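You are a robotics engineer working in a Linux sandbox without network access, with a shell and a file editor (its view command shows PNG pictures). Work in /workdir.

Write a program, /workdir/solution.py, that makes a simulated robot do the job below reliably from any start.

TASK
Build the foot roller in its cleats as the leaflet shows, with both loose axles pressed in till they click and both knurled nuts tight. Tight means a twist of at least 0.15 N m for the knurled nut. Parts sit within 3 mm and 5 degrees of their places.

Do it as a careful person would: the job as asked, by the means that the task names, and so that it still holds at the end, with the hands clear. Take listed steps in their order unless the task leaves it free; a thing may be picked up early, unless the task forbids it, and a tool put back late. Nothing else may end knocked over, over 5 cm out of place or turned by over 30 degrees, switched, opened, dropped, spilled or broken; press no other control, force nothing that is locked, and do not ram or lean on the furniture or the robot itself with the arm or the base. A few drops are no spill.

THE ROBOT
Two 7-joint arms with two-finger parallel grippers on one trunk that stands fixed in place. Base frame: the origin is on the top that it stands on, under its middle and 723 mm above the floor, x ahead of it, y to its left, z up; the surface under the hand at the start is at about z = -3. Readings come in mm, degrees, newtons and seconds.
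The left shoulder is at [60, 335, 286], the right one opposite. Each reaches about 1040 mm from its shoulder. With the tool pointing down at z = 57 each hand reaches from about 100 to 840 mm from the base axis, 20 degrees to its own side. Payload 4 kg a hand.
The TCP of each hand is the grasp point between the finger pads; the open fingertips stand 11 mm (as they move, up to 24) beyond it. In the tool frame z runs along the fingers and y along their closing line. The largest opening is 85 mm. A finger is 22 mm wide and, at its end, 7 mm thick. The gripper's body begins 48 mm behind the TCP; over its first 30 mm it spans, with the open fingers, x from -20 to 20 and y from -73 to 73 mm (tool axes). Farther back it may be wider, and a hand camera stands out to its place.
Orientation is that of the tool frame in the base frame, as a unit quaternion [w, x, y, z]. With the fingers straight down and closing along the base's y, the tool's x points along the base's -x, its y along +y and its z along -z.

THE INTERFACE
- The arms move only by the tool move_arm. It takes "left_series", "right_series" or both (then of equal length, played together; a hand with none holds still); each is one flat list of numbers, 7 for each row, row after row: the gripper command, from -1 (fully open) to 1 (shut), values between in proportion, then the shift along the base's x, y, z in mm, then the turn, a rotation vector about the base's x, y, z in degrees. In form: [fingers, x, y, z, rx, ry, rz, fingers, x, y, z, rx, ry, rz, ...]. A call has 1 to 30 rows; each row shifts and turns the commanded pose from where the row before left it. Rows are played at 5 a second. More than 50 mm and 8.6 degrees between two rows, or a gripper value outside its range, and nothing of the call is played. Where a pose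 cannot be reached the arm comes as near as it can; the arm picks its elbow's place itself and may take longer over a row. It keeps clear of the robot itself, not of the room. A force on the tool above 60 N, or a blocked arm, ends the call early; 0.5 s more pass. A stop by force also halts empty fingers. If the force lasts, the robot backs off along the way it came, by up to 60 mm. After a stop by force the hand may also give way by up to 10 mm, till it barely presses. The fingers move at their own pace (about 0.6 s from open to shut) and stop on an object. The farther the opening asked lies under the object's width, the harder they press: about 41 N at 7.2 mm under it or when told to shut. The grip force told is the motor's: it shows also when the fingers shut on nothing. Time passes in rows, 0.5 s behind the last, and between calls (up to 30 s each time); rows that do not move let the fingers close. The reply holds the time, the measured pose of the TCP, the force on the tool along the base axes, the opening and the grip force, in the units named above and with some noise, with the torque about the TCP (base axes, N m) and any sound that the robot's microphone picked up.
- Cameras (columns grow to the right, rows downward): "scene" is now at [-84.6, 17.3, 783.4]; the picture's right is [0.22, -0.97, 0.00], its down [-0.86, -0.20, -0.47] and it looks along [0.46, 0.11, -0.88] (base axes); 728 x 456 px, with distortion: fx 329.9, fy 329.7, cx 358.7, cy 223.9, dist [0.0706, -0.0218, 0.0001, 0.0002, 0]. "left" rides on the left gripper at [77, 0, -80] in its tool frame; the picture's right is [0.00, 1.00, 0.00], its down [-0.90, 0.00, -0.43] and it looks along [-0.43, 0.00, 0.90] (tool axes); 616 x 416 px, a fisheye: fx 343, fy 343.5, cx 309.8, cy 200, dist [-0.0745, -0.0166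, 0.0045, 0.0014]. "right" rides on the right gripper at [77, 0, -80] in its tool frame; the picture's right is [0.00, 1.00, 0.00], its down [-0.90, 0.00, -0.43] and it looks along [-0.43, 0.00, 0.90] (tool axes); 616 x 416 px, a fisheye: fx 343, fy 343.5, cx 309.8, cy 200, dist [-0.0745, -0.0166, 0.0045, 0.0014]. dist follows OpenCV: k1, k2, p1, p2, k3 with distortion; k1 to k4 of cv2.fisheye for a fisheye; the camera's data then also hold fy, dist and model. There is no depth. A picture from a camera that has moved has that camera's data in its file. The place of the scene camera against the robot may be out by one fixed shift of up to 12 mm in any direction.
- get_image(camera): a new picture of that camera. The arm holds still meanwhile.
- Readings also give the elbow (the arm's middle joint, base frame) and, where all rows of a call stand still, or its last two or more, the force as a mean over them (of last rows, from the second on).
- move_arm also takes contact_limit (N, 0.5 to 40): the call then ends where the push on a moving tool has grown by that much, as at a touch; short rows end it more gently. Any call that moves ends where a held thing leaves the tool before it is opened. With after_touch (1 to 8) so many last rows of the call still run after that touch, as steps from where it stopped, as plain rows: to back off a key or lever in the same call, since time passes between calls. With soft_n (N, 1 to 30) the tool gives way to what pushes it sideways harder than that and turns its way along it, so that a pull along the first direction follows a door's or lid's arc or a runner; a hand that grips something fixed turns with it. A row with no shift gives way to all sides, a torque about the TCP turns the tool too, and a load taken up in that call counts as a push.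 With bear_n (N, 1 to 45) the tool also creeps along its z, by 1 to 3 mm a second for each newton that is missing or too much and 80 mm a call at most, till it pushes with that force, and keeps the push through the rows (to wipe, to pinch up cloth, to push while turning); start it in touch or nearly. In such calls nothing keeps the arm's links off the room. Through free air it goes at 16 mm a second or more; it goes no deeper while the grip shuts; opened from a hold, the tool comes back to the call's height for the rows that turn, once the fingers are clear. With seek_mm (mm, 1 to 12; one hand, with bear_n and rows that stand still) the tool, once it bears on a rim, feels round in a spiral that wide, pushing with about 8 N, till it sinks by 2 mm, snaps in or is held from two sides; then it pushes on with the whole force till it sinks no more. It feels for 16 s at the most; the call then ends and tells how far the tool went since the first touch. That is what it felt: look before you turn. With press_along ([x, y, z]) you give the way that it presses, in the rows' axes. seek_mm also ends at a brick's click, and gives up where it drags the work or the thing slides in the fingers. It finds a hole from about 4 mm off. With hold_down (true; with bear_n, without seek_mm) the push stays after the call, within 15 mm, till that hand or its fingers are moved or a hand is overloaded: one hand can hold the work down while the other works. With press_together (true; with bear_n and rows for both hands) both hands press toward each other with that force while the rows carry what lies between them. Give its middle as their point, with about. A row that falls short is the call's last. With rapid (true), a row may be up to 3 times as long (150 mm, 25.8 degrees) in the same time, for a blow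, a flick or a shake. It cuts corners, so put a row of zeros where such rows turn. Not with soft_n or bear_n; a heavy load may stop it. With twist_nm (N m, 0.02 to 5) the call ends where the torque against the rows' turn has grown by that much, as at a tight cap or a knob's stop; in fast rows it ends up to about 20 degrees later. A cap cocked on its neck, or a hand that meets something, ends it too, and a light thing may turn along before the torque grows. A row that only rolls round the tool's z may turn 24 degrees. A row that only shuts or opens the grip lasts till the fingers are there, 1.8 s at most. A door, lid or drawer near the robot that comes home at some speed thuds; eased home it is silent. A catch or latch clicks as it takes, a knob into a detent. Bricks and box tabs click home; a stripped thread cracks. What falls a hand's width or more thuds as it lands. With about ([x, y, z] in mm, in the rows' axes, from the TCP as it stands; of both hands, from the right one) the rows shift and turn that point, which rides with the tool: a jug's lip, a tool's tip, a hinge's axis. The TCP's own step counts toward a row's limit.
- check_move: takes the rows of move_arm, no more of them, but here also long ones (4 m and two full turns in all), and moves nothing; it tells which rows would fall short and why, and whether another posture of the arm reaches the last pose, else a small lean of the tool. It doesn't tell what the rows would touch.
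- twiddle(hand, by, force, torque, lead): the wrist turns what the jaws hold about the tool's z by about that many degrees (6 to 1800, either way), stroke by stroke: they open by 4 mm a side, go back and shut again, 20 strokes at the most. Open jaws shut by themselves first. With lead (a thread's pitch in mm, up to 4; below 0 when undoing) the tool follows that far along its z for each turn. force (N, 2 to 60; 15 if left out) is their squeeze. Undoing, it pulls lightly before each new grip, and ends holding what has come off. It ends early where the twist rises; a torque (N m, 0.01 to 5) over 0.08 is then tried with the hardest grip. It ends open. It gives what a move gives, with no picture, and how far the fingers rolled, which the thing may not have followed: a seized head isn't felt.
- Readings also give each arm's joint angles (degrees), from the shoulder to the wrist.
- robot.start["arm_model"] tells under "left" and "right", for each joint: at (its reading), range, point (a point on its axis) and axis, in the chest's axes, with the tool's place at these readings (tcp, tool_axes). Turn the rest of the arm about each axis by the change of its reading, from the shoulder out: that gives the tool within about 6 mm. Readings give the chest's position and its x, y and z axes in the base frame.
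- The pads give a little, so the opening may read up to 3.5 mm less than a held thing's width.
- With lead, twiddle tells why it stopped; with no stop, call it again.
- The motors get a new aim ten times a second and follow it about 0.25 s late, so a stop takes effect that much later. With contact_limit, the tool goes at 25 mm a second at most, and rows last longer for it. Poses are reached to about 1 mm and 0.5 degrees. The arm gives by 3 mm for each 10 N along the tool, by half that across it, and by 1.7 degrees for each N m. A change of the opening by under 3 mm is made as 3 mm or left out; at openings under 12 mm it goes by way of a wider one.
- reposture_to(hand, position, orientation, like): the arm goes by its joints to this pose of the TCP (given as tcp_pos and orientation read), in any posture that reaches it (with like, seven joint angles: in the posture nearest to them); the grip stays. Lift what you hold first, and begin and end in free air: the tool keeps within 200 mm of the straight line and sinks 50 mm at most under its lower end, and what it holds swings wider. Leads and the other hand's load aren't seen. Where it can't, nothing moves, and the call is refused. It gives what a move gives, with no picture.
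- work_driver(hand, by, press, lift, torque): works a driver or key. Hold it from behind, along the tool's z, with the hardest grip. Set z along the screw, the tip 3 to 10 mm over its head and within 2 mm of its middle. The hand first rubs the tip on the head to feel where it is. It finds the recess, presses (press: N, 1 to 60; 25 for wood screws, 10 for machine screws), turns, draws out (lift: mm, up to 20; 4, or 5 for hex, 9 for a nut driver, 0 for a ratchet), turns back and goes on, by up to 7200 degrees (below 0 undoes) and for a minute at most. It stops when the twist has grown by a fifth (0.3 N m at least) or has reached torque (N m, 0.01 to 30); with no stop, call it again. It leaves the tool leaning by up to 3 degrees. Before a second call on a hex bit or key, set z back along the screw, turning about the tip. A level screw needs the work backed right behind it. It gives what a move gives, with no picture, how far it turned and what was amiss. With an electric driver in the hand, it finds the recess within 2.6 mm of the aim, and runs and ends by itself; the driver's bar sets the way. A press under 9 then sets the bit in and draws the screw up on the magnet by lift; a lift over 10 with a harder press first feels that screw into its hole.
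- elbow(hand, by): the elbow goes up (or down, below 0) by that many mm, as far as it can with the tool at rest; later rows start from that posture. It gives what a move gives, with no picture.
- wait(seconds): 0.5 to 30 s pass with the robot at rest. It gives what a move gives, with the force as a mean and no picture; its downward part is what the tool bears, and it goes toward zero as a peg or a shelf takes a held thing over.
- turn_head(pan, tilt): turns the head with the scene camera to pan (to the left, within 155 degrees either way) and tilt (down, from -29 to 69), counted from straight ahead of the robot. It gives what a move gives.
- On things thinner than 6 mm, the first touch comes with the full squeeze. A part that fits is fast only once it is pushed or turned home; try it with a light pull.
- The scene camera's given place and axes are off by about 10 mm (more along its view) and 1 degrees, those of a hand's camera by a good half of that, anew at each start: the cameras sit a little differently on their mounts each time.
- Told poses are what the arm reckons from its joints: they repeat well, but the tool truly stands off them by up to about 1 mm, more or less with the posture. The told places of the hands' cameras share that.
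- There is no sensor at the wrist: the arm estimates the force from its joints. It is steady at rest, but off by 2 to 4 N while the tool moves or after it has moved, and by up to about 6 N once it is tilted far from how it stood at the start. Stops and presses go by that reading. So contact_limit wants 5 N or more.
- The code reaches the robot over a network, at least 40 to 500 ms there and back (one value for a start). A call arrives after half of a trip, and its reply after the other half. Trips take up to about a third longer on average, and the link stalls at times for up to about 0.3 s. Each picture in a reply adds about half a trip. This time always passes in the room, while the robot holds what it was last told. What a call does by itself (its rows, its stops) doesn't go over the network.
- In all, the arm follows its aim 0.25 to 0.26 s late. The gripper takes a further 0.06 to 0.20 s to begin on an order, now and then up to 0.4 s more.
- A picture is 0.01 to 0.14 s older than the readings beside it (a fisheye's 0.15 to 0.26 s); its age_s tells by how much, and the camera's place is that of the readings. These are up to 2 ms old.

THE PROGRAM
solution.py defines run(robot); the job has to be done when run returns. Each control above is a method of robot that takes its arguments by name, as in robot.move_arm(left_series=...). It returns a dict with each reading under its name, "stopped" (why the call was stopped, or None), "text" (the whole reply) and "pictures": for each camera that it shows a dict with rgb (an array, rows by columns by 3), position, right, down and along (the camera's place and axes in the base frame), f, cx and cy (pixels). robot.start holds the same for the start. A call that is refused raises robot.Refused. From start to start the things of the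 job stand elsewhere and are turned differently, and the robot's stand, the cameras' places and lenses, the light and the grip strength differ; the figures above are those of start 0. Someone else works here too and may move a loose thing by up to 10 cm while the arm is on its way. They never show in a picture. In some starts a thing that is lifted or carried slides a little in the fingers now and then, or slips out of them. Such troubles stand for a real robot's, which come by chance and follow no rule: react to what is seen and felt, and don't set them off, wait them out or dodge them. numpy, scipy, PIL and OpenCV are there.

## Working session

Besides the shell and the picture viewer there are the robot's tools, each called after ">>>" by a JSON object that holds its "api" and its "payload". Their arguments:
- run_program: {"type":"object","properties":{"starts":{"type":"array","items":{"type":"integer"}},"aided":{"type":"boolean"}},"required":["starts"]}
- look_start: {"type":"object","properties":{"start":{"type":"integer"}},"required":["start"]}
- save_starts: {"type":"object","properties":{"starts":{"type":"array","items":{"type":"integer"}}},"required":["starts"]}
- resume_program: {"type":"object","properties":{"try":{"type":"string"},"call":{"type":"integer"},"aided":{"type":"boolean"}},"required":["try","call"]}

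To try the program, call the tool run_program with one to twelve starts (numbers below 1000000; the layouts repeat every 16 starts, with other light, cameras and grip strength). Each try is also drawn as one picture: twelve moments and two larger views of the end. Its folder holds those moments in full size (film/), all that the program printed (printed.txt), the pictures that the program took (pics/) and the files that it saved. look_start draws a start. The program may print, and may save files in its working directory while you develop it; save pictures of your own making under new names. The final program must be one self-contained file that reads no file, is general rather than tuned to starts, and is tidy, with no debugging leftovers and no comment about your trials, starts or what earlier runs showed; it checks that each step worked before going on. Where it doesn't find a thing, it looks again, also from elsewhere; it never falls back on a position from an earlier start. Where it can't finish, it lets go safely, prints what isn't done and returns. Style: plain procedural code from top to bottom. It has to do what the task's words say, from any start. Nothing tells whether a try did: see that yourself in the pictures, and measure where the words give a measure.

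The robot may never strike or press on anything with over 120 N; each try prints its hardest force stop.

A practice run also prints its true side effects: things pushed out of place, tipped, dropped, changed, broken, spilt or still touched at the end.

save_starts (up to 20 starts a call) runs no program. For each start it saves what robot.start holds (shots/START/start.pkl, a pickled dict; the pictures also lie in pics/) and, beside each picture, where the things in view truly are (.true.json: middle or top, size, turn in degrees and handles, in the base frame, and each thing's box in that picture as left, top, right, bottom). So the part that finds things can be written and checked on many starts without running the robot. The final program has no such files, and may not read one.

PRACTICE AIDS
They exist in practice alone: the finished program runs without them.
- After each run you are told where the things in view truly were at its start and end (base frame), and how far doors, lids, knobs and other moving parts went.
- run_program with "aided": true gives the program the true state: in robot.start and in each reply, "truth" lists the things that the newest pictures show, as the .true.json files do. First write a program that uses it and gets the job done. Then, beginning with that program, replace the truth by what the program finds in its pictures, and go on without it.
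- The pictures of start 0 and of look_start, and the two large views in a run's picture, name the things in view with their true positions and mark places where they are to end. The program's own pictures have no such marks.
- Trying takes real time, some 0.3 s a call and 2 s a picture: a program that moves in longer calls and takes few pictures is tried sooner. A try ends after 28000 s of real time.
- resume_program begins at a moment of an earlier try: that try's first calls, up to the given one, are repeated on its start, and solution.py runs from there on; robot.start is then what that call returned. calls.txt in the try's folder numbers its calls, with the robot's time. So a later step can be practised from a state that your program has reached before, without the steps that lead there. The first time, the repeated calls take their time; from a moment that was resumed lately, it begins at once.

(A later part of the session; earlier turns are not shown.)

>>> {"api": "run_program", "payload": {"starts": [29,60,61,62,63,64,65,66,67,68,69,70]}}

```text
start 29: the program ran to its end; ended at 1211 s after 621 calls; force stops 0; side effects: none; picture: runs/024_start29/film.png
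truly, at the start (base frame, mm): fluted roller middle [259.0, 633.0, 20.0], turned 32.0 degrees; fluted roller middle [414.0, 645.0, 13.0], turned -41.0 degrees; fluted roller middle [244.0, 438.0, 26.0], turned -87.0 degrees; fluted roller middle [326.0, 645.0, 16.0], turned 5.0 degrees; fluted roller middle [316.0, 425.0, 26.0], turned -5.0 degrees; fluted roller middle [464.0, 463.0, 26.0], turned -103.0 degrees; fluted roller middle [494.0, 530.0, 19.0], turned 76.0 degrees; fluted roller middle [470.0, 588.0, 26.0], turned 39.0 degrees; grooved roller middle [225.0, -29.0, 31.0], turned 124.0 degrees; grooved roller middle [246.0, -147.0, 31.0], turned -53.0 degrees; grooved roller middle [170.0, 47.0, 17.0], turned -51.0 degrees; grooved roller middle [313.0, 178.0, 31.0], turned 62.0 degrees; grooved roller middle [356.0, 68.0, 31.0], turned 106.0 degrees; grooved roller middle [392.0, 152.0, 31.0], turned 27.0 degrees; drilled cheek middle [380.0, 482.0, 21.0], turned -80.0 degrees; wooden axle middle [460.0, -2.0, 80.0], turned -87.0 degrees
truly, at the end (base frame, mm): fluted roller middle [283.0, 250.0, 68.0], turned 39.0 degrees; fluted roller middle [333.0, 253.0, 42.0], turned 5.0 degrees; fluted roller middle [282.0, 250.0, 42.0], turned -108.0 degrees; fluted roller middle [333.0, 253.0, 68.0], turned 36.0 degrees; grooved roller middle [233.0, 248.0, 81.0], turned -52.0 degrees; grooved roller middle [384.0, 256.0, 46.0], turned 145.0 degrees; grooved roller middle [384.0, 256.0, 81.0], turned 109.0 degrees; grooved roller middle [233.0, 248.0, 46.0], turned 35.0 degrees; drilled cheek middle [308.0, 251.0, 141.0], turned 3.0 degrees; knurled nut middle [233.0, 248.0, 159.0], turned 158.0 degrees; knurled nut middle [384.0, 255.0, 159.0], turned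 -15.0 degrees
The foot roller is built.

start 60: the program ran to its end; ended at 1142 s after 532 calls; force stops 0; side effects: none; picture: runs/024_start60/film.png
truly, at the start (base frame, mm): fluted roller middle [478.0, 416.0, 24.0], turned 66.0 degrees; fluted roller middle [240.0, 521.0, 11.0], turned -28.0 degrees; fluted roller middle [338.0, 529.0, 11.0], turned 157.0 degrees; fluted roller middle [345.0, 416.0, 24.0], turned -116.0 degrees; fluted roller middle [207.0, 86.0, 24.0], turned -1.0 degrees; fluted roller middle [371.0, 339.0, 24.0], turned 176.0 degrees; fluted roller middle [408.0, 484.0, 24.0], turned -161.0 degrees; fluted roller middle [392.0, 54.0, 24.0], turned -82.0 degrees; grooved roller middle [172.0, -2.0, 15.0], turned 95.0 degrees; grooved roller middle [150.0, -272.0, 14.0], turned -89.0 degrees; grooved roller middle [226.0, 11.0, 28.0], turned -92.0 degrees; grooved roller middle [399.0, -331.0, 15.0], turned 155.0 degrees; grooved roller middle [337.0, -204.0, 28.0], turned 15.0 degrees; grooved roller middle [288.0, -345.0, 14.0], turned -162.0 degrees; drilled cheek middle [317.0, 239.0, 19.0], turned -1.0 degrees; wooden axle middle [444.0, -115.0, 76.0], turned -91.0 degrees
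truly, at the end (base frame, mm): fluted roller middle [339.0, 140.0, 89.0], turned 66.0 degrees; fluted roller middle [340.0, 139.0, 115.0], turned 47.0 degrees; fluted roller middle [291.0, 140.0, 115.0], turned 97.0 degrees; fluted roller middle [291.0, 140.0, 64.0], turned -124.0 degrees; fluted roller middle [291.0, 141.0, 39.0], turned 68.0 degrees; fluted roller middle [340.0, 139.0, 64.0], turned -179.0 degrees; fluted roller middle [291.0, 141.0, 89.0], turned -161.0 degrees; fluted roller middle [340.0, 140.0, 39.0], turned -50.0 degrees; grooved roller middle [242.0, 141.0, 43.0], turned 96.0 degrees; grooved roller middle [389.0, 139.0, 110.0], turned 53.0 degrees; grooved roller middle [388.0, 139.0, 43.0], turned -93.0 degrees; grooved roller middle [243.0, 142.0, 77.0], turned -114.0 degrees; grooved roller middle [389.0, 139.0, 77.0], turned 15.0 degrees; drilled cheek middle [316.0, 140.0, 135.0], turned -1.0 degrees; wooden axle middle [340.0, 140.0, 80.0], turned -61.0 degrees; wooden axle middle [291.0, 141.0, 80.0], turned -91.0 degrees
Mishap: the fingers did not get the fluted
The foot roller is built.

start 61: the program ran to its end; ended at 1290 s after 600 calls; force stops 0; side effects: none; picture: runs/024_start61/film.png
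truly, at the start (base frame, mm): fluted roller middle [259.0, 633.0, 20.0], turned 31.0 degrees; fluted roller middle [414.0, 645.0, 13.0], turned -41.0 degrees; fluted roller middle [244.0, 437.0, 26.0], turned -87.0 degrees; fluted roller middle [326.0, 658.0, 16.0], turned 2.0 degrees; fluted roller middle [316.0, 425.0, 26.0], turned -5.0 degrees; fluted roller middle [464.0, 462.0, 26.0], turned -103.0 degrees; fluted roller middle [494.0, 529.0, 19.0], turned 77.0 degrees; fluted roller middle [470.0, 588.0, 26.0], turned 39.0 degrees; grooved roller middle [225.0, -29.0, 31.0], turned 124.0 degrees; grooved roller middle [246.0, -147.0, 31.0], turned -53.0 degrees; grooved roller middle [170.0, 47.0, 17.0], turned -51.0 degrees; grooved roller middle [313.0, 178.0, 31.0], turned 62.0 degrees; grooved roller middle [356.0, 67.0, 31.0], turned 106.0 degrees; grooved roller middle [392.0, 152.0, 31.0], turned 27.0 degrees; drilled cheek middle [380.0, 482.0, 21.0], turned -80.0 degrees; wooden axle middle [460.0, -2.0, 80.0], turned -87.0 degrees
truly, at the end (base frame, mm): fluted roller middle [334.0, 252.0, 120.0], turned -176.0 degrees; fluted roller middle [283.0, 250.0, 68.0], turned 46.0 degrees; fluted roller middle [283.0, 250.0, 120.0], turned -8.0 degrees; fluted roller middle [334.0, 253.0, 42.0], turned -1.0 degrees; fluted roller middle [283.0, 250.0, 42.0], turned -108.0 degrees; fluted roller middle [334.0, 253.0, 68.0], turned 40.0 degrees; grooved roller middle [384.0, 255.0, 116.0], turned 124.0 degrees; grooved roller middle [233.0, 247.0, 116.0], turned -54.0 degrees; grooved roller middle [233.0, 247.0, 81.0], turned -51.0 degrees; grooved roller middle [385.0, 255.0, 46.0], turned 145.0 degrees; grooved roller middle [384.0, 255.0,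 81.0], turned 105.0 degrees; grooved roller middle [233.0, 247.0, 46.0], turned 28.0 degrees; drilled cheek middle [309.0, 251.0, 141.0], turned 3.0 degrees; knurled nut middle [233.0, 248.0, 159.0], turned 160.0 degrees; knurled nut middle [384.0, 255.0, 159.0], turned -15.0 degrees
Mishap: the grooved is not where it was
The foot roller is built.

start 62: the program ran to its end; ended at 1838 s after 869 calls; force stops 0; side effects: none; picture: runs/024_start62/film.png
truly, at the start (base frame, mm): fluted roller middle [498.0, 266.0, 27.0], turned -122.0 degrees; fluted roller middle [368.0, 327.0, 27.0], turned -80.0 degrees; fluted roller middle [245.0, 410.0, 20.0], turned 138.0 degrees; fluted roller middle [507.0, 373.0, 27.0], turned 58.0 degrees; fluted roller middle [364.0, 206.0, 27.0], turned 116.0 degrees; fluted roller middle [386.0, 386.0, 27.0], turned 50.0 degrees; fluted roller middle [449.0, 338.0, 27.0], turned -94.0 degrees; fluted roller middle [442.0, 188.0, 27.0], turned 15.0 degrees; grooved roller middle [224.0, -246.0, 31.0], turned -13.0 degrees; grooved roller middle [200.0, -93.0, 31.0], turned 85.0 degrees; grooved roller middle [204.0, -374.0, 31.0], turned -156.0 degrees; grooved roller middle [369.0, -421.0, 31.0], turned 90.0 degrees; grooved roller middle [386.0, -165.0, 31.0], turned -97.0 degrees; grooved roller middle [424.0, -505.0, 17.0], turned 2.0 degrees; drilled cheek middle [340.0, 116.0, 21.0], turned -4.0 degrees; wooden axle middle [456.0, -264.0, 82.0], turned -94.0 degrees
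truly, at the end (base frame, mm): fluted roller middle [363.0, 10.0, 75.0], turned -115.0 degrees; fluted roller middle [312.0, 14.0, 73.0], turned -77.0 degrees; fluted roller middle [366.0, 9.0, 48.0], turned 112.0 degrees; fluted roller middle [311.0, 14.0, 100.0], turned 51.0 degrees; fluted roller middle [362.0, 10.0, 102.0], turned -54.0 degrees; fluted roller middle [314.0, 13.0, 46.0], turned 15.0 degrees; grooved roller middle [415.0, 6.0, 91.0], turned -5.0 degrees; grooved roller middle [417.0, 6.0, 55.0], turned 83.0 degrees; grooved roller middle [260.0, 17.0, 84.0], turned 102.0 degrees; grooved roller middle [262.0, 17.0, 48.0], turned -101.0 degrees; grooved roller middle [259.0, 17.0, 120.0], turned -78.0 degrees; drilled cheek middle [334.0, 11.0, 149.0], turned -4.0 degrees; wooden axle middle [363.0, 10.0, 91.0], turned -94.0 degrees; wooden axle middle [312.0, 14.0, 89.0], turned -94.0 degrees; knurled nut middle [257.0, 17.0, 164.0], turned -137.0 degrees; knurled nut middle [412.0, 6.0, 171.0], turned 127.0 degrees
Mishap: the fluted is not where it was
Mishap: the left arm was stopped (stopped (left hand): the held thing left the tool; the commanded pose is now the measured one)
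Mishap: the right arm was stopped (stopped (right hand): the held thing left the tool; the commanded pose is now the measured one)
Mishap: the nut does not go over its stud
The foot roller is built.

start 63: the program ran to its end; ended at 1177 s after 559 calls; force stops 0; side effects: none; picture: runs/024_start63/film.png
truly, at the start (base frame, mm): fluted roller middle [364.0, 564.0, 4.0], turned -10.0 degrees; fluted roller middle [530.0, 520.0, 4.0], turned 7.0 degrees; fluted roller middle [534.0, 307.0, 17.0], turned 82.0 degrees; fluted roller middle [612.0, 469.0, 11.0], turned 59.0 degrees; fluted roller middle [421.0, 408.0, 17.0], turned -102.0 degrees; fluted roller middle [423.0, 362.0, 17.0], turned 170.0 degrees; fluted roller middle [603.0, 409.0, 4.0], turned -161.0 degrees; fluted roller middle [527.0, 379.0, 17.0], turned 119.0 degrees; grooved roller middle [213.0, -98.0, 21.0], turned -42.0 degrees; grooved roller middle [201.0, 3.0, 21.0], turned -20.0 degrees; grooved roller middle [202.0, -237.0, 21.0], turned 36.0 degrees; grooved roller middle [345.0, 15.0, 21.0], turned -52.0 degrees; grooved roller middle [349.0, -255.0, 21.0], turned 84.0 degrees; grooved roller middle [252.0, -271.0, 21.0], turned -89.0 degrees; drilled cheek middle [373.0, 264.0, 12.0], turned -12.0 degrees; wooden axle middle [431.0, -109.0, 69.0], turned -102.0 degrees
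truly, at the end (base frame, mm): fluted roller middle [328.0, 172.0, 83.0], turned 97.0 degrees; fluted roller middle [329.0, 172.0, 32.0], turned 87.0 degrees; fluted roller middle [376.0, 162.0, 57.0], turned -109.0 degrees; fluted roller middle [377.0, 162.0, 32.0], turned -151.0 degrees; fluted roller middle [377.0, 161.0, 83.0], turned -159.0 degrees; fluted roller middle [328.0, 171.0, 57.0], turned 124.0 degrees; grooved roller middle [425.0, 152.0, 70.0], turned -45.0 degrees; grooved roller middle [280.0, 182.0, 36.0], turned -13.0 degrees; grooved roller middle [424.0, 151.0, 36.0], turned -42.0 degrees; grooved roller middle [281.0, 183.0, 70.0], turned 90.0 degrees; grooved roller middle [281.0, 182.0, 104.0], turned -90.0 degrees; drilled cheek middle [353.0, 166.0, 128.0], turned -12.0 degrees; knurled nut middle [424.0, 151.0, 146.0], turned 12.0 degrees; knurled nut middle [280.0, 182.0, 146.0], turned 138.0 degrees
Mishap: the fingers did not get the fluted
The foot roller is built.

start 64: the program ran to its end; ended at 1665 s after 678 calls; force stops 0; side effects: none; picture: runs/024_start64/film.png
truly, at the start (base frame, mm): fluted roller middle [307.0, 573.0, 9.0], turned -11.0 degrees; fluted roller middle [299.0, 437.0, 23.0], turned -97.0 degrees; fluted roller middle [362.0, 350.0, 23.0], turned 83.0 degrees; fluted roller middle [246.0, 573.0, 15.0], turned 179.0 degrees; fluted roller middle [386.0, 491.0, 23.0], turned -152.0 degrees; fluted roller middle [509.0, 508.0, 23.0], turned -157.0 degrees; fluted roller middle [562.0, 361.0, 13.0], turned -96.0 degrees; fluted roller middle [472.0, 367.0, 23.0], turned 41.0 degrees; grooved roller middle [183.0, 53.0, 27.0], turned 60.0 degrees; grooved roller middle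 [280.0, -31.0, 27.0], turned 73.0 degrees; grooved roller middle [198.0, -120.0, 27.0], turned -109.0 degrees; grooved roller middle [256.0, 99.0, 27.0], turned 16.0 degrees; grooved roller middle [183.0, -309.0, 13.0], turned -16.0 degrees; grooved roller middle [355.0, -307.0, 20.0], turned -145.0 degrees; drilled cheek middle [334.0, 279.0, 18.0], turned -7.0 degrees; wooden axle middle [426.0, -94.0, 76.0], turned -97.0 degrees
truly, at the end (base frame, mm): fluted roller middle [297.0, 181.0, 90.0], turned 9.0 degrees; fluted roller middle [346.0, 176.0, 64.0], turned -98.0 degrees; fluted roller middle [346.0, 176.0, 38.0], turned 82.0 degrees; fluted roller middle [297.0, 183.0, 64.0], turned -146.0 degrees; fluted roller middle [346.0, 175.0, 90.0], turned -158.0 degrees; fluted roller middle [297.0, 182.0, 38.0], turned 31.0 degrees; grooved roller middle [247.0, 188.0, 42.0], turned 61.0 degrees; grooved roller middle [396.0, 170.0, 77.0], turned 69.0 degrees; grooved roller middle [247.0, 188.0, 77.0], turned -109.0 degrees; grooved roller middle [396.0, 169.0, 42.0], turned 16.0 degrees; drilled cheek middle [322.0, 179.0, 136.0], turned -7.0 degrees; knurled nut middle [396.0, 170.0, 154.0], turned -46.0 degrees; knurled nut middle [248.0, 188.0, 154.0], turned 10.0 degrees
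Mishap: the left arm was stopped (stopped (left hand): the held thing left the tool; the commanded pose is now the measured one)
Mishap: the grooved is not where it was
The foot roller is built.

start 65: the program ran to its end; ended at 1183 s after 589 calls; force stops 0; side effects: none; picture: runs/024_start65/film.png
truly, at the start (base frame, mm): fluted roller middle [314.0, 356.0, 26.0], turned -112.0 degrees; fluted roller middle [163.0, 488.0, 16.0], turned 173.0 degrees; fluted roller middle [383.0, 449.0, 26.0], turned -102.0 degrees; fluted roller middle [315.0, 430.0, 26.0], turned 38.0 degrees; fluted roller middle [444.0, 350.0, 26.0], turned -139.0 degrees; fluted roller middle [319.0, 292.0, 26.0], turned 87.0 degrees; fluted roller middle [432.0, 272.0, 26.0], turned 52.0 degrees; fluted roller middle [372.0, 378.0, 26.0], turned -100.0 degrees; grooved roller middle [265.0, -213.0, 31.0], turned -170.0 degrees; grooved roller middle [197.0, -53.0, 31.0], turned -39.0 degrees; grooved roller middle [169.0, -297.0, 31.0], turned 12.0 degrees; grooved roller middle [226.0, -448.0, 16.0], turned -174.0 degrees; grooved roller middle [384.0, -387.0, 31.0], turned 97.0 degrees; grooved roller middle [294.0, -321.0, 31.0], turned 37.0 degrees; drilled cheek middle [273.0, 176.0, 21.0], turned -1.0 degrees; wooden axle middle [409.0, -200.0, 81.0], turned -91.0 degrees
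truly, at the end (base frame, mm): fluted roller middle [298.0, 71.0, 69.0], turned -109.0 degrees; fluted roller middle [246.0, 72.0, 123.0], turned -31.0 degrees; fluted roller middle [298.0, 71.0, 123.0], turned -109.0 degrees; fluted roller middle [298.0, 71.0, 96.0], turned 35.0 degrees; fluted roller middle [246.0, 72.0, 69.0], turned -147.0 degrees; fluted roller middle [298.0, 71.0, 42.0], turned 84.0 degrees; fluted roller middle [247.0, 72.0, 42.0], turned 50.0 degrees; fluted roller middle [246.0, 72.0, 96.0], turned -90.0 degrees; grooved roller middle [195.0, 73.0, 47.0], turned 177.0 degrees; grooved roller middle [350.0, 70.0, 47.0], turned -31.0 degrees; grooved roller middle [351.0, 70.0, 118.0], turned -49.0 degrees; grooved roller middle [194.0, 73.0, 118.0], turned -103.0 degrees; grooved roller middle [195.0, 73.0, 83.0], turned 101.0 degrees; grooved roller middle [350.0, 70.0, 83.0], turned 33.0 degrees; drilled cheek middle [272.0, 71.0, 144.0], turned -1.0 degrees; wooden axle middle [299.0, 71.0, 86.0], turned -92.0 degrees
Mishap: the fingers did not get the fluted
The foot roller is built.

start 66: the program ran to its end; ended at 1268 s after 524 calls; force stops 0; side effects: none; picture: runs/024_start66/film.png
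truly, at the start (base frame, mm): fluted roller middle [314.0, 451.0, 19.0], turned 123.0 degrees; fluted roller middle [389.0, 380.0, 19.0], turned 131.0 degrees; fluted roller middle [253.0, 5.0, 19.0], turned 120.0 degrees; fluted roller middle [515.0, 364.0, 19.0], turned -12.0 degrees; fluted roller middle [478.0, 460.0, 9.0], turned 177.0 degrees; fluted roller middle [504.0, 225.0, 19.0], turned -93.0 degrees; fluted roller middle [439.0, 231.0, 19.0], turned 94.0 degrees; fluted roller middle [345.0, -26.0, 19.0], turned 1.0 degrees; grooved roller middle [145.0, -257.0, 24.0], turned -151.0 degrees; grooved roller middle [135.0, -20.0, 9.0], turned 94.0 degrees; grooved roller middle [169.0, -109.0, 24.0], turned 67.0 degrees; grooved roller middle [307.0, -333.0, 24.0], turned 99.0 degrees; grooved roller middle [304.0, -217.0, 24.0], turned 9.0 degrees; grooved roller middle [286.0, -397.0, 24.0], turned -159.0 degrees; drilled cheek middle [338.0, 174.0, 14.0], turned -9.0 degrees; wooden axle middle [415.0, -217.0, 74.0], turned -99.0 degrees
truly, at the end (base frame, mm): fluted roller middle [346.0, 66.0, 35.0], turned 177.0 degrees; fluted roller middle [295.0, 75.0, 62.0], turned -91.0 degrees; fluted roller middle [347.0, 66.0, 62.0], turned 94.0 degrees; fluted roller middle [295.0, 75.0, 35.0], turned -2.0 degrees; grooved roller middle [397.0, 57.0, 111.0], turned -154.0 degrees; grooved roller middle [244.0, 84.0, 75.0], turned -106.0 degrees; grooved roller middle [397.0, 57.0, 40.0], turned 60.0 degrees; grooved roller middle [396.0, 57.0, 75.0], turned 97.0 degrees; grooved roller middle [244.0, 84.0, 40.0], turned 9.0 degrees; grooved roller middle [244.0, 84.0, 111.0], turned -129.0 degrees; drilled cheek middle [321.0, 71.0, 137.0], turned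 -10.0 degrees; knurled nut middle [397.0, 57.0, 156.0], turned -53.0 degrees; knurled nut middle [244.0, 84.0, 156.0], turned -39.0 degrees
The foot roller is built.

start 67: the program ran to its end; ended at 1171 s after 601 calls; force stops 0; side effects: none; picture: runs/024_start67/film.png
truly, at the start (base frame, mm): fluted roller middle [253.0, 487.0, 4.0], turned 30.0 degrees; fluted roller middle [280.0, 350.0, 17.0], turned -94.0 degrees; fluted roller middle [407.0, 200.0, 17.0], turned -157.0 degrees; fluted roller middle [482.0, 468.0, 4.0], turned -104.0 degrees; fluted roller middle [350.0, 368.0, 17.0], turned 52.0 degrees; fluted roller middle [401.0, 284.0, 17.0], turned -71.0 degrees; fluted roller middle [402.0, 444.0, 17.0], turned -122.0 degrees; fluted roller middle [484.0, 277.0, 17.0], turned 90.0 degrees; grooved roller middle [208.0, -259.0, 21.0], turned 79.0 degrees; grooved roller middle [192.0, -77.0, 21.0], turned -51.0 degrees; grooved roller middle [130.0, -222.0, 7.0], turned 120.0 degrees; grooved roller middle [315.0, -179.0, 21.0], turned 4.0 degrees; grooved roller middle [190.0, 9.0, 21.0], turned 128.0 degrees; grooved roller middle [289.0, -346.0, 21.0], turned 143.0 degrees; drilled cheek middle [360.0, -13.0, 12.0], turned -28.0 degrees; wooden axle middle [429.0, -170.0, 69.0], turned -94.0 degrees
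truly, at the end (base frame, mm): fluted roller middle [339.0, 93.0, 32.0], turned -145.0 degrees; fluted roller middle [339.0, 94.0, 109.0], turned 167.0 degrees; fluted roller middle [339.0, 94.0, 83.0], turned 52.0 degrees; fluted roller middle [339.0, 93.0, 57.0], turned 96.0 degrees; grooved roller middle [241.0, 102.0, 70.0], turned 72.0 degrees; grooved roller middle [241.0, 102.0, 36.0], turned -43.0 degrees; grooved roller middle [388.0, 90.0, 70.0], turned -4.0 degrees; grooved roller middle [387.0, 90.0, 36.0], turned 136.0 degrees; grooved roller middle [388.0, 90.0, 104.0], turned 140.0 degrees; drilled cheek middle [315.0, 96.0, 129.0], turned -5.0 degrees; knurled nut middle [388.0, 90.0, 147.0], turned 44.0 degrees; knurled nut middle [240.0, 101.0, 147.0], turned 107.0 degrees
Mishap: the fingers did not get the fluted
The foot roller is built.

start 68: the program ran to its end; ended at 1154 s after 556 calls; force stops 0; side effects: none; picture: runs/024_start68/film.png
truly, at the start (base frame, mm): fluted roller middle [381.0, 512.0, 3.0], turned 99.0 degrees; fluted roller middle [295.0, 384.0, 17.0], turned -98.0 degrees; fluted roller middle [219.0, 60.0, 17.0], turned 43.0 degrees; fluted roller middle [438.0, 435.0, 17.0], turned 102.0 degrees; fluted roller middle [481.0, 307.0, 17.0], turned -69.0 degrees; fluted roller middle [404.0, 308.0, 17.0], turned 53.0 degrees; fluted roller middle [469.0, 376.0, 17.0], turned 84.0 degrees; fluted roller middle [572.0, 425.0, 7.0], turned -101.0 degrees; grooved roller middle [216.0, -92.0, 21.0], turned 132.0 degrees; grooved roller middle [220.0, -295.0, 21.0], turned -17.0 degrees; grooved roller middle [142.0, -244.0, 21.0], turned -137.0 degrees; grooved roller middle [310.0,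 -14.0, 21.0], turned 51.0 degrees; grooved roller middle [428.0, -356.0, 8.0], turned -126.0 degrees; grooved roller middle [281.0, -339.0, 13.0], turned -82.0 degrees; drilled cheek middle [324.0, 229.0, 11.0], turned -8.0 degrees; wooden axle middle [404.0, -137.0, 68.0], turned -98.0 degrees
truly, at the end (base frame, mm): fluted roller middle [286.0, 136.0, 82.0], turned 160.0 degrees; fluted roller middle [335.0, 128.0, 107.0], turned -91.0 degrees; fluted roller middle [334.0, 128.0, 31.0], turned 60.0 degrees; fluted roller middle [334.0, 128.0, 82.0], turned 112.0 degrees; fluted roller middle [334.0, 128.0, 57.0], turned -76.0 degrees; fluted roller middle [287.0, 135.0, 31.0], turned 65.0 degrees; fluted roller middle [287.0, 136.0, 57.0], turned 88.0 degrees; fluted roller middle [286.0, 136.0, 107.0], turned 24.0 degrees; grooved roller middle [238.0, 143.0, 36.0], turned 146.0 degrees; grooved roller middle [382.0, 121.0, 69.0], turned -13.0 degrees; grooved roller middle [382.0, 121.0, 103.0], turned -168.0 degrees; grooved roller middle [382.0, 120.0, 36.0], turned 54.0 degrees; grooved roller middle [238.0, 143.0, 69.0], turned -118.0 degrees; grooved roller middle [238.0, 144.0, 103.0], turned -139.0 degrees; drilled cheek middle [311.0, 132.0, 127.0], turned -9.0 degrees; wooden axle middle [286.0, 135.0, 72.0], turned -99.0 degrees
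Mishap: the fluted is not where it was
The foot roller is built.

start 69: the program ran to its end; ended at 1217 s after 619 calls; force stops 0; side effects: none; picture: runs/024_start69/film.png
truly, at the start (base frame, mm): fluted roller middle [358.0, 400.0, 24.0], turned 83.0 degrees; fluted roller middle [185.0, 553.0, 11.0], turned -15.0 degrees; fluted roller middle [396.0, 118.0, 24.0], turned -81.0 degrees; fluted roller middle [322.0, 554.0, 11.0], turned 130.0 degrees; fluted roller middle [480.0, 378.0, 24.0], turned -158.0 degrees; fluted roller middle [476.0, 479.0, 24.0], turned -137.0 degrees; fluted roller middle [461.0, 577.0, 11.0], turned -49.0 degrees; fluted roller middle [401.0, 520.0, 24.0], turned -21.0 degrees; grooved roller middle [349.0, 54.0, 28.0], turned 115.0 degrees; grooved roller middle [196.0, -26.0, 14.0], turned 85.0 degrees; grooved roller middle [188.0, 15.0, 15.0], turned -34.0 degrees; grooved roller middle [404.0, -97.0, 28.0], turned -168.0 degrees; grooved roller middle [456.0, -285.0, 15.0], turned 127.0 degrees; grooved roller middle [332.0, -284.0, 21.0], turned -45.0 degrees; drilled cheek middle [327.0, 277.0, 19.0], turned 3.0 degrees; wooden axle middle [474.0, -63.0, 75.0], turned -87.0 degrees
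truly, at the end (base frame, mm): fluted roller middle [307.0, 179.0, 38.0], turned 78.0 degrees; fluted roller middle [307.0, 179.0, 113.0], turned -45.0 degrees; fluted roller middle [355.0, 181.0, 38.0], turned -22.0 degrees; fluted roller middle [307.0, 179.0, 88.0], turned 133.0 degrees; fluted roller middle [356.0, 181.0, 63.0], turned -155.0 degrees; fluted roller middle [307.0, 179.0, 63.0], turned -142.0 degrees; fluted roller middle [355.0, 180.0, 113.0], turned -49.0 degrees; fluted roller middle [355.0, 181.0, 88.0], turned -22.0 degrees; grooved roller middle [404.0, 183.0, 43.0], turned 108.0 degrees; grooved roller middle [404.0, 183.0, 109.0], turned -45.0 degrees; grooved roller middle [259.0, 176.0, 43.0], turned 27.0 degrees; grooved roller middle [404.0, 183.0, 76.0], turned -170.0 degrees; grooved roller middle [260.0, 177.0, 76.0], turned -159.0 degrees; drilled cheek middle [332.0, 179.0, 133.0], turned 2.0 degrees; knurled nut middle [404.0, 183.0, 151.0], turned -37.0 degrees; knurled nut middle [259.0, 177.0, 151.0], turned 138.0 degrees
Mishap: the right arm was stopped (stopped (right hand): the held thing left the tool; the commanded pose is now the measured one)
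Mishap: the fluted is not where it was
Mishap: the right arm was stopped (stopped (right hand): the held thing left the tool; the commanded pose is now the measured one)
The foot roller is built.

start 70: the program ran to its end; ended at 1115 s after 587 calls; force stops 0; side effects: none; picture: runs/024_start70/film.png
truly, at the start (base frame, mm): fluted roller middle [330.0, 572.0, 11.0], turned -119.0 degrees; fluted roller middle [469.0, 386.0, 24.0], turned 100.0 degrees; fluted roller middle [428.0, 452.0, 24.0], turned 53.0 degrees; fluted roller middle [416.0, 270.0, 24.0], turned -132.0 degrees; fluted roller middle [504.0, 555.0, 11.0], turned 126.0 degrees; fluted roller middle [337.0, 260.0, 24.0], turned -38.0 degrees; fluted roller middle [558.0, 510.0, 24.0], turned -136.0 degrees; fluted roller middle [517.0, 457.0, 24.0], turned -9.0 degrees; grooved roller middle [324.0, 26.0, 28.0], turned 159.0 degrees; grooved roller middle [231.0, -101.0, 28.0], turned 12.0 degrees; grooved roller middle [240.0, 12.0, 28.0], turned 104.0 degrees; grooved roller middle [380.0, -34.0, 28.0], turned -124.0 degrees; grooved roller middle [201.0, -276.0, 15.0], turned -25.0 degrees; grooved roller middle [388.0, -232.0, 28.0], turned 57.0 degrees; drilled cheek middle [306.0, 115.0, 19.0], turned 170.0 degrees; wooden axle middle [455.0, -80.0, 75.0], turned -99.0 degrees
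truly, at the end (base frame, mm): fluted roller middle [387.0, 182.0, 114.0], turned -106.0 degrees; fluted roller middle [387.0, 183.0, 64.0], turned 98.0 degrees; fluted roller middle [341.0, 191.0, 64.0], turned 51.0 degrees; fluted roller middle [339.0, 190.0, 39.0], turned -120.0 degrees; fluted roller middle [340.0, 190.0, 114.0], turned -174.0 degrees; fluted roller middle [387.0, 183.0, 39.0], turned -72.0 degrees; fluted roller middle [340.0, 190.0, 89.0], turned -137.0 degrees; fluted roller middle [387.0, 183.0, 89.0], turned -9.0 degrees; grooved roller middle [435.0, 176.0, 43.0], turned 163.0 degrees; grooved roller middle [292.0, 198.0, 76.0], turned 14.0 degrees; grooved roller middle [292.0, 198.0, 43.0], turned 90.0 degrees; grooved roller middle [436.0, 176.0, 76.0], turned -120.0 degrees; grooved roller middle [292.0, 198.0, 110.0], turned -117.0 degrees; grooved roller middle [435.0, 175.0, 110.0], turned 57.0 degrees; drilled cheek middle [364.0, 187.0, 134.0], turned 171.0 degrees; knurled nut middle [435.0, 176.0, 151.0], turned -160.0 degrees
Mishap: the left arm was stopped (stopped (left hand): the held thing left the tool; the commanded pose is now the measured one)
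The foot roller is built.
```

```bash
cd /workdir && grep -v "seen\|hover\|held \[" runs/024_start62/log.txt | sed -n '/STEP 12/,/STEP 18/p' | cut -c1-200 | head -90
```

```text
[672 c355 v67] STEP 12 grooved 78.0 36.0 real 967
[696 c366 v68]    at [ 0.13 -0.16 15.72] F [-0.6, -1.2, 1.4] T [-0.02, -0.04, 0.21] w 34.1 g 42.6 j7 -39.6
[699 c368 v68] STEP 13 grooved -78.0 36.0 real 1014
[729 c381 v69]    at [ 0.1   0.12 15.78] F [-0.3, -4.6, 2.0] T [0.62, -0.15, 0.11] w 34.8 g 39.9 j7 -64.5
[732 c383 v69]    off the mark [-0.1  -0.28  1.84] [-0.12 -0.23  0.11]
[733 c384 v69] STEP 14 grooved 78.0 72.0 real 1056
[797 c399 v73]    near grooved [ 424.81 -504.61   17.39] [-0.04  1.    0.  ] 0.68 -> grooved [ 424.19 -504.86   17.37] [-0.03  1.   -0.  ] 0.84 [70, 71, 72, 73] 
[797 c399 v73]    shift grooved tilt 0.0 to [ 293.01 -213.79   40.66] 25.0
[848 c422 v75]       ! {'stopped': 'stopped in row 21 (right hand): touch'}
[848 c422 v75]    at [-0.12  0.1   0.21] F [-3.2, -2.7, 2.7] T [0.34, -0.39, -0.02] w 34.1 g 42.4 j7 -47.7
[851 c424 v75] STEP 15 grooved -78.0 72.0 real 1368
[851 c424 v75]    shift grooved tilt 90.0 to [ 429.14 -421.2    38.72] -45.0
[868 c433 v76]       ! {'stopped': 'stopped (right hand): the held thing left the tool', 'stopped (right hand)': 'the held thing left the tool'}
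[868 c433 v76] TROUBLE the right arm was stopped (stopped (right hand): the held thing left the tool; the commanded pose is now the measured one)
[921 c472 v88]    long cheek [340.54 116.06  22.03] [ 0.01 -0.    1.  ] 0.69
[996 c490 v92]    near grooved [ 493.84 -522.36   17.44] [-0.55  0.83  0.  ] 0.69 -> grooved [ 493.32 -522.73   17.35] [-0.53  0.85 -0.  ] 0.7 [89, 90, 91, 92] 
[996 c490 v92]    shift grooved tilt 90.0 to [ 432.63 -424.9    39.08] 45.0
[1024 c500 v93]    refused right [  1.9  14.3   3.6 133.4 -61.4 -39.7   8.2] [ 16.37 -20.     0.   128.     0.     0.    17.42]
[1065 c518 v94]       ! {'stopped': 'stopped in row 21 (right hand): touch'}
[1065 c518 v94]    at [ 0.58  0.2  -0.19] F [0.0, -4.0, 3.1] T [0.52, -0.01, 0.16] w 34.8 g 41.5 j7 -64.4
[1068 c520 v94] STEP 16 cheek 0 108 real 1764
[1104 c535 v95]       ! {'stopped': 'stopped in row 12 (right hand): touch'}
[1104 c535 v95]    at [ 0.32 -0.36  0.18] F [-1.5, -2.2, -0.2] T [0.42, -0.1, 0.06] w 47.5 g 42.0 j7 -55.1
[1108 c537 v95] STEP 17 nut 78.0 124 real 1831
[1130 c551 v99]    near nut [ 517.19 -304.3    12.58] [-1.    0.06 -0.  ] 0.59 -> nut [ 515.9  -304.35   12.67] [ 1.   -0.02 -0.  ] 0.65 [96, 97, 98, 99] [0.53]
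[1196 c568 v103]    near nut [442.12 403.3   12.59] [0.03 1.   0.  ] 0.65 -> nut [441.29 402.81  12.67] [-0. -1. -0.] 0.58 [100, 101, 102, 103] [0.44]
[1196 c568 v103]    shift nut tilt 90.0 to [ 448.07 -160.42   41.12] -5.0
[1225 c583 v104]    shift nut tilt 90.0 to [ 452.83 -176.17   34.47] -65.0
[1290 c607 v106]       ! {'stopped': 'stopped in row 11 (right hand): touch'}
[1290 c607 v106]    at [-0.11  0.05 11.51] F [-0.8, -3.7, 3.1] T [0.55, -0.14, 0.06] w 26.9 g 42.7 j7 142.6
[1292 c609 v106] TROUBLE the nut does not go over its stud
[1393 c667 v119]       ! {'stopped': 'stopped in row 7 (left hand): touch'}
[1393 c667 v119]    at [ 0.1  -0.2  19.48] F [-1.5, -0.8, 1.4] T [0.15, -0.19, 0.06] w 26.9 g 43.1 j7 -143.2
[1398 c668 v119]    stroke 288.0 0.0 real 2508
[1398 c668 v119]    at [ 0.4   0.1  17.28] F [-0.5, 0.4, -1.6] T [0.04, -0.23, 0.06] w 27.1 g 42.4 j7 95.7
[1411 c673 v119]    stroke 288.0 1.0 real 2637
[1411 c673 v119]    at [0.5  0.4  7.98] F [-2.5, -0.3, 0.0] T [-0.03, -0.27, -0.03] w 27.6 g 41.8 j7 98.8
[1424 c678 v119]    stroke 288.0 2.0 real 2739
[1424 c678 v119]    at [0.3  0.   7.38] F [-2.8, 0.5, 1.1] T [0.14, -0.29, -0.04] w 27.1 g 36.3 j7 99.3
[1437 c683 v119]    stroke 288.0 3.0 real 2858
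[1437 c683 v119]    at [ 0.6  -0.1   6.18] F [0.4, -0.5, 0.8] T [0.2, -0.29, 0.01] w 27.6 g 41.6 j7 98.8
[1451 c688 v119]    stroke 288.0 4.0 real 2983
[1451 c688 v119]    at [-0.4   0.6   4.88] F [-1.0, -0.5, -0.1] T [0.02, -0.17, -0.08] w 27.6 g 40.5 j7 98.5
[1464 c693 v119]    stroke 288.0 5.0 real 3099
[1464 c693 v119]    at [-0.    0.2   4.38] F [-0.8, 0.4, 0.0] T [0.01, 0.09, -0.05] w 26.9 g 39.6 j7 97.6
[1477 c698 v119]    stroke 288.0 6.0 real 3206
[1477 c698 v119]    at [0.4  0.2  3.38] F [-2.0, -0.4, -1.0] T [0.06, -0.04, 0.04] w 27.6 g 40.7 j7 98.0
[1490 c703 v119]    stroke 288.0 7.0 real 3311
[1490 c703 v119]    at [ 0.2  -0.1   2.48] F [-2.7, -0.8, -0.6] T [0.34, -0.39, 0.01] w 27.1 g 36.6 j7 96.3
[1503 c708 v119]    stroke 288.0 8.0 real 3427
[1503 c708 v119]    at [0.1  0.1  1.48] F [-1.2, -0.3, 0.7] T [0.11, -0.26, 0.0] w 27.6 g 41.3 j7 97.2
[1515 c713 v119]       ! {'stopped': 'stopped in row 7 (left hand): the torque grew by the amount asked'}
[1515 c713 v119]    stroke 137.6 9.0 real 3514
[1515 c713 v119]    at [ 0.1  -0.2   1.38] F [-0.2, -0.4, -0.4] T [0.0, -0.18, -0.09] w 26.9 g 38.7 j7 -16.6
[1543 c742 v119]       twists [-13  19  55  60  59  59  53  51  54  50  40  46  38  23  29  27  26  16  22  25  19  23  19  15   8   6   5  -2] idle -0.07 borne 0.67
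[1544 c743 v119] STEP 18 nut -78.0 124 real 3888
```

View /workdir/runs/024_start62/film.png

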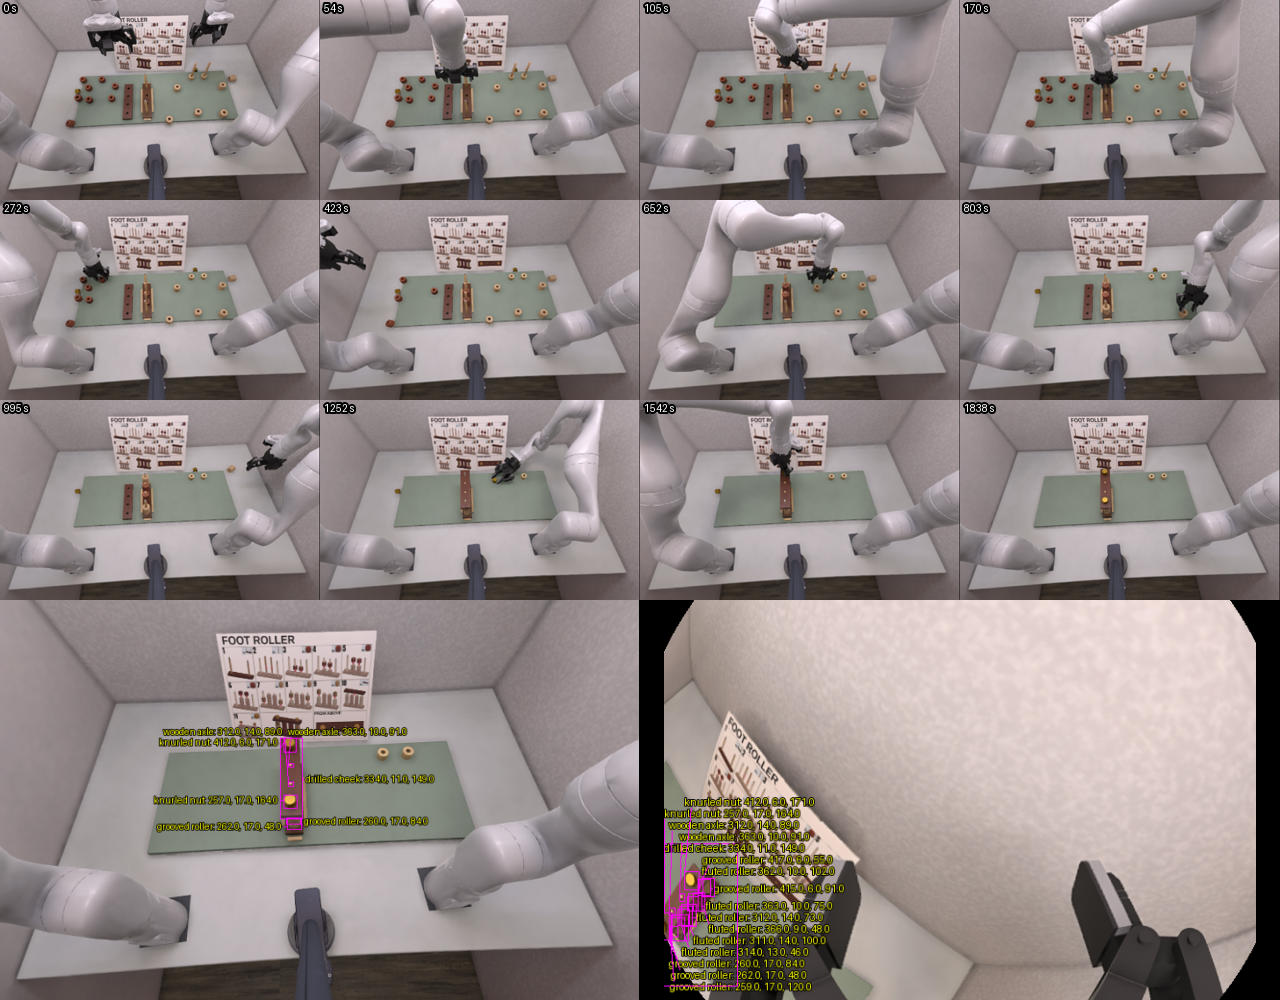

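```bash
cd /workdir && sed -n '598,616p' runs/024_start62/trace.txt | cut -c1-230; grep  "c60[0-9]\|c6[1-6][0-9]" runs/024_start62/log.txt | cut -c1-200; sed -n '/STEP 18/,$p' runs/024_start62/log.txt | cut -c1-200 | head -16; ls runs/024_start62/film runs/024_start62 | head -30
```

```text
598 1267.0 real 2163 reposture_to {'hand': 'right'} right [446.3, -162.7, 100.4] [-1.5, -2.6, 3.4] [0.47, -0.19, -0.06] 40.8 [23.7, 30.8, 0.6, 108.2, -0.4, 41.1, -26.4] None
599 1268.1 real 2164 move_arm {} right [446.3, -162.6, 100.2] [-1.3, -2.6, 3.5] [0.46, -0.16, -0.06] 40.8 [23.7, 30.8, 0.6, 108.3, -0.4, 41.0, -26.4] None
600 None real 2165 get_image {'camera': 'right'} right None None None None None None
601 1269.8 real 2166 move_arm {} right [447.2, -162.7, 80.2] [-0.9, -2.8, 2.3] [0.58, 0.02, -0.08] 40.8 [23.7, 33.1, 0.6, 109.1, -0.4, 37.9, -26.3] None
602 1272.1 real 2168 move_arm {'contact_limit': 8.5} right [446.6, -162.7, 44.8] [-0.1, -2.6, 2.2] [0.47, 0.1, 0.04] 40.8 [23.7, 37.3, 0.6, 110.6, -0.5, 32.3, -26.2] None
603 1273.6 real 2177 move_arm {} right [446.7, -162.7, 45.1] [-0.5, -2.4, 3.1] [0.47, 0.03, 0.03] 26.9 [23.6, 37.2, 0.6, 110.6, -0.5, 32.3, -26.2] None
604 1275.2 real 2187 move_arm {} right [447.3, -162.7, 100.3] [-1.4, -1.5, -0.7] [0.35, -0.06, 0.07] 26.9 [23.7, 30.9, 0.7, 108.1, -0.4, 41.1, -26.2] None
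605 1282.0 real 2198 reposture_to {'hand': 'right'} right [354.3, -243.8, 326.1] [0.6, -1.9, -2.0] [0.54, 0.12, 0.0] 26.9 [13.6, 0.1, -2.6, 102.9, 0.2, 77.0, 58.8] None
606 1287.1 real 2206 reposture_to {'hand': 'right'} right [411.6, 7.8, 209.6] [-0.5, -4.3, 0.8] [0.61, -0.05, 0.12] 26.9 [41.9, 29.0, -2.8, 86.5, 1.6, 64.5, 142.9] None
607 1290.0 real 2222 move_arm {'contact_limit': 8.5} right [411.7, 7.7, 195.6] [-0.8, -3.7, 3.1] [0.55, -0.14, 0.06] 26.9 [41.7, 29.8, -3.1, 87.9, 1.8, 62.2, 142.6] stopped in row 11 (right hand): the force on the tool changed by 
608 1290.9 real 2235 move_arm {} right [412.4, 7.9, 210.6] [-0.7, -0.8, -0.9] [0.21, -0.11, -0.02] 26.9 [41.5, 29.0, -3.3, 86.3, 1.8, 64.6, 142.6] None
609 1291.8 real 2241 move_arm {} right [412.2, 7.8, 209.8] [0.0, -1.5, 0.0] [0.32, 0.01, 0.0] 26.9 [41.5, 29.0, -3.3, 86.4, 1.8, 64.5, 142.6] None
610 1298.5 real 2252 reposture_to {'hand': 'right'} right [353.6, -244.0, 325.8] [-0.7, -2.6, 0.0] [0.39, -0.07, 0.02] 26.9 [23.0, -0.3, 6.8, 103.5, 0.2, 76.7, 57.9] None
611 1303.7 real 2260 reposture_to {'hand': 'right'} right [447.5, -162.2, 100.3] [0.3, -4.6, 1.7] [0.62, 0.12, 0.02] 26.9 [24.3, 30.9, 1.3, 108.0, -0.8, 41.2, -26.0] None
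612 1304.6 real 2261 move_arm {} right [447.4, -162.5, 100.1] [0.2, -4.9, 1.8] [0.64, 0.11, 0.01] 26.9 [24.2, 30.9, 1.3, 108.0, -0.8, 41.2, -25.9] None
613 1308.1 real 2271 move_arm {'contact_limit': 8.5} right [447.2, -162.5, 47.4] [-1.1, -4.5, 5.9] [0.66, 0.0, 0.06] 26.9 [24.2, 36.9, 1.2, 110.5, -1.0, 32.6, -25.8] None
614 1310.1 real 2294 move_arm {} right [446.9, -162.7, 47.4] [1.0, -3.5, 1.3] [0.58, 0.16, 0.07] 40.8 [24.1, 36.9, 1.2, 110.5, -1.0, 32.8, -25.8] None
615 1311.6 real 2296 move_arm {} right [447.6, -162.8, 100.1] [-2.2, -1.8, -0.7] [0.29, -0.22, 0.07] 40.8 [24.2, 30.9, 1.4, 108.1, -0.8, 41.2, -25.9] None
616 1313.8 real 2297 move_arm {} right [428.3, -114.6, 299.0] [-1.3, -3.4, -1.3] [0.68, -0.18, 0.07] 84.7 [37.5, 10.3, 2.2, 97.9, 8.1, 62.5, -41.9] None
[1268 c600 v106]    hover right nut [ 447.02 -162.7    24.7 ] moved [ 0.81 -0.36  0.  ] match 0.98 grow 0.42 grip -3.63 0.0 [ 0.    0.   20.76] 7.34
[1274 c603 v106]    held [ 0.36 -0.06 20.4 ] width 26.9 25.42 [-0.5, -2.4, 3.1] 42.5
[1290 c607 v106]       ! {'stopped': 'stopped in row 11 (right hand): touch'}
[1290 c607 v106]    at [-0.11  0.05 11.51] F [-0.8, -3.7, 3.1] T [0.55, -0.14, 0.06] w 26.9 g 42.7 j7 142.6
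[1292 c609 v106] TROUBLE the nut does not go over its stud
[1362 c654 v118]    seen nut [ 446.66 -162.76   24.57] match 0.75 grow 0.4 hue 0.39 tilt 0.0 [-0.  0.  1.] [-0.99 -0.95 -0.88 -0.84 -0.78 -0.75 -0.7  -0.68]
[1362 c654 v118]    seen nut [442.06 403.13  12.57] match 0.64 grow -0.03 hue 0.35 tilt 90.0 [0.02 1.   0.  ] [ 0.45 -0.47  1.14  0.47  0.73]
[1374 c659 v119]    hover left nut [ 446.39 -163.04   24.57] moved [-0.28 -0.27  0.  ] match 0.98 grow 0.41 grip -3.63 0.0 [ 0.    0.   20.76] 7.21
[1380 c662 v119]    held [ 0.09  0.03 20.93] width 26.9 25.42 [-1.3, -0.6, 2.0] 42.9
[1393 c667 v119]       ! {'stopped': 'stopped in row 7 (left hand): touch'}
[1393 c667 v119]    at [ 0.1  -0.2  19.48] F [-1.5, -0.8, 1.4] T [0.15, -0.19, 0.06] w 26.9 g 43.1 j7 -143.2
[1398 c668 v119]    stroke 288.0 0.0 real 2508
[1398 c668 v119]    at [ 0.4   0.1  17.28] F [-0.5, 0.4, -1.6] T [0.04, -0.23, 0.06] w 27.1 g 42.4 j7 95.7
[1544 c743 v119] STEP 18 nut -78.0 124 real 3888
[1608 c758 v123]    near nut [442.06 403.13  12.57] [0.02 1.   0.  ] 0.64 -> nut [441.31 402.92  12.67] [0.04 1.   0.  ] 0.51 [120, 121, 122, 123] []
[1608 c758 v123]    shift nut tilt 90.0 to [416.15 321.21  40.83] 0.0
[1616 c762 v124]    hover left nut [441.91 401.53  12.67] moved [ 0.6  -1.39  0.  ] match 0.94 grow 0.57 grip 87.5 0.0 [ 0.    0.   14.34] 2.79
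[1622 c765 v124]    held [ 0.28 -0.12 14.03] width 26.9 25.42 [-0.3, -0.2, 0.9] 42.7
[1631 c770 v124]    shift nut tilt 90.0 to [420.6  278.47  37.14] -55.0
[1640 c774 v125]    hover left nut [416.09 320.23  26.5 ] moved [-0.03 -1.44  0.02] match 1.0 grow 1.01 grip 86.27 35.0 [-2.    0.   18.84] 1.83
[1645 c777 v125]    held [-1.86  0.11 18.56] width 26.9 25.42 [-0.8, -0.8, -0.5] 42.1
[1676 c788 v126]    hover left nut [414.62 291.41  24.7 ] moved [0.12 0.26 0.  ] match 0.98 grow 0.48 grip -3.63 0.0 [ 0.    0.   20.76] 7.34
[1681 c791 v126]    held [ 0.1  -0.26 20.8 ] width 26.9 25.42 [1.3, -0.9, 0.1] 43.0
[1696 c795 v126]       ! {'stopped': 'stopped in row 11 (left hand): touch'}
[1696 c795 v126]    at [ 0.18 -0.22 10.31] F [-0.7, -0.3, 2.0] T [-0.1, -0.2, 0.06] w 27.1 g 42.4 j7 -144.0
[1701 c796 v126]    stroke 288.0 0.0 real 4320
[1701 c796 v126]    at [0.38 0.08 8.81] F [-1.3, 0.1, 2.0] T [0.32, -0.17, 0.02] w 27.1 g 42.9 j7 85.7
[1714 c801 v126]    stroke 288.0 1.0 real 4433
[1714 c801 v126]    at [ 0.38 -0.52  7.31] F [-2.5, 0.1, 1.8] T [0.12, -0.27, 0.02] w 27.6 g 42.1 j7 85.7
runs/024_start62:
c108.pkl
c114.pkl
c122.pkl
c125.pkl
c133.pkl
c136.pkl
c149.pkl
c152.pkl
c160.pkl
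c163.pkl
c166.pkl
c217.pkl
c267.pkl
c270.pkl
c282.pkl
c285.pkl
c293.pkl
c296.pkl
c328.pkl
c331.pkl
c341.pkl
c344.pkl
c352.pkl
c355.pkl
c365.pkl
c368.pkl
c380.pkl
c384.pkl
c421.pkl
```

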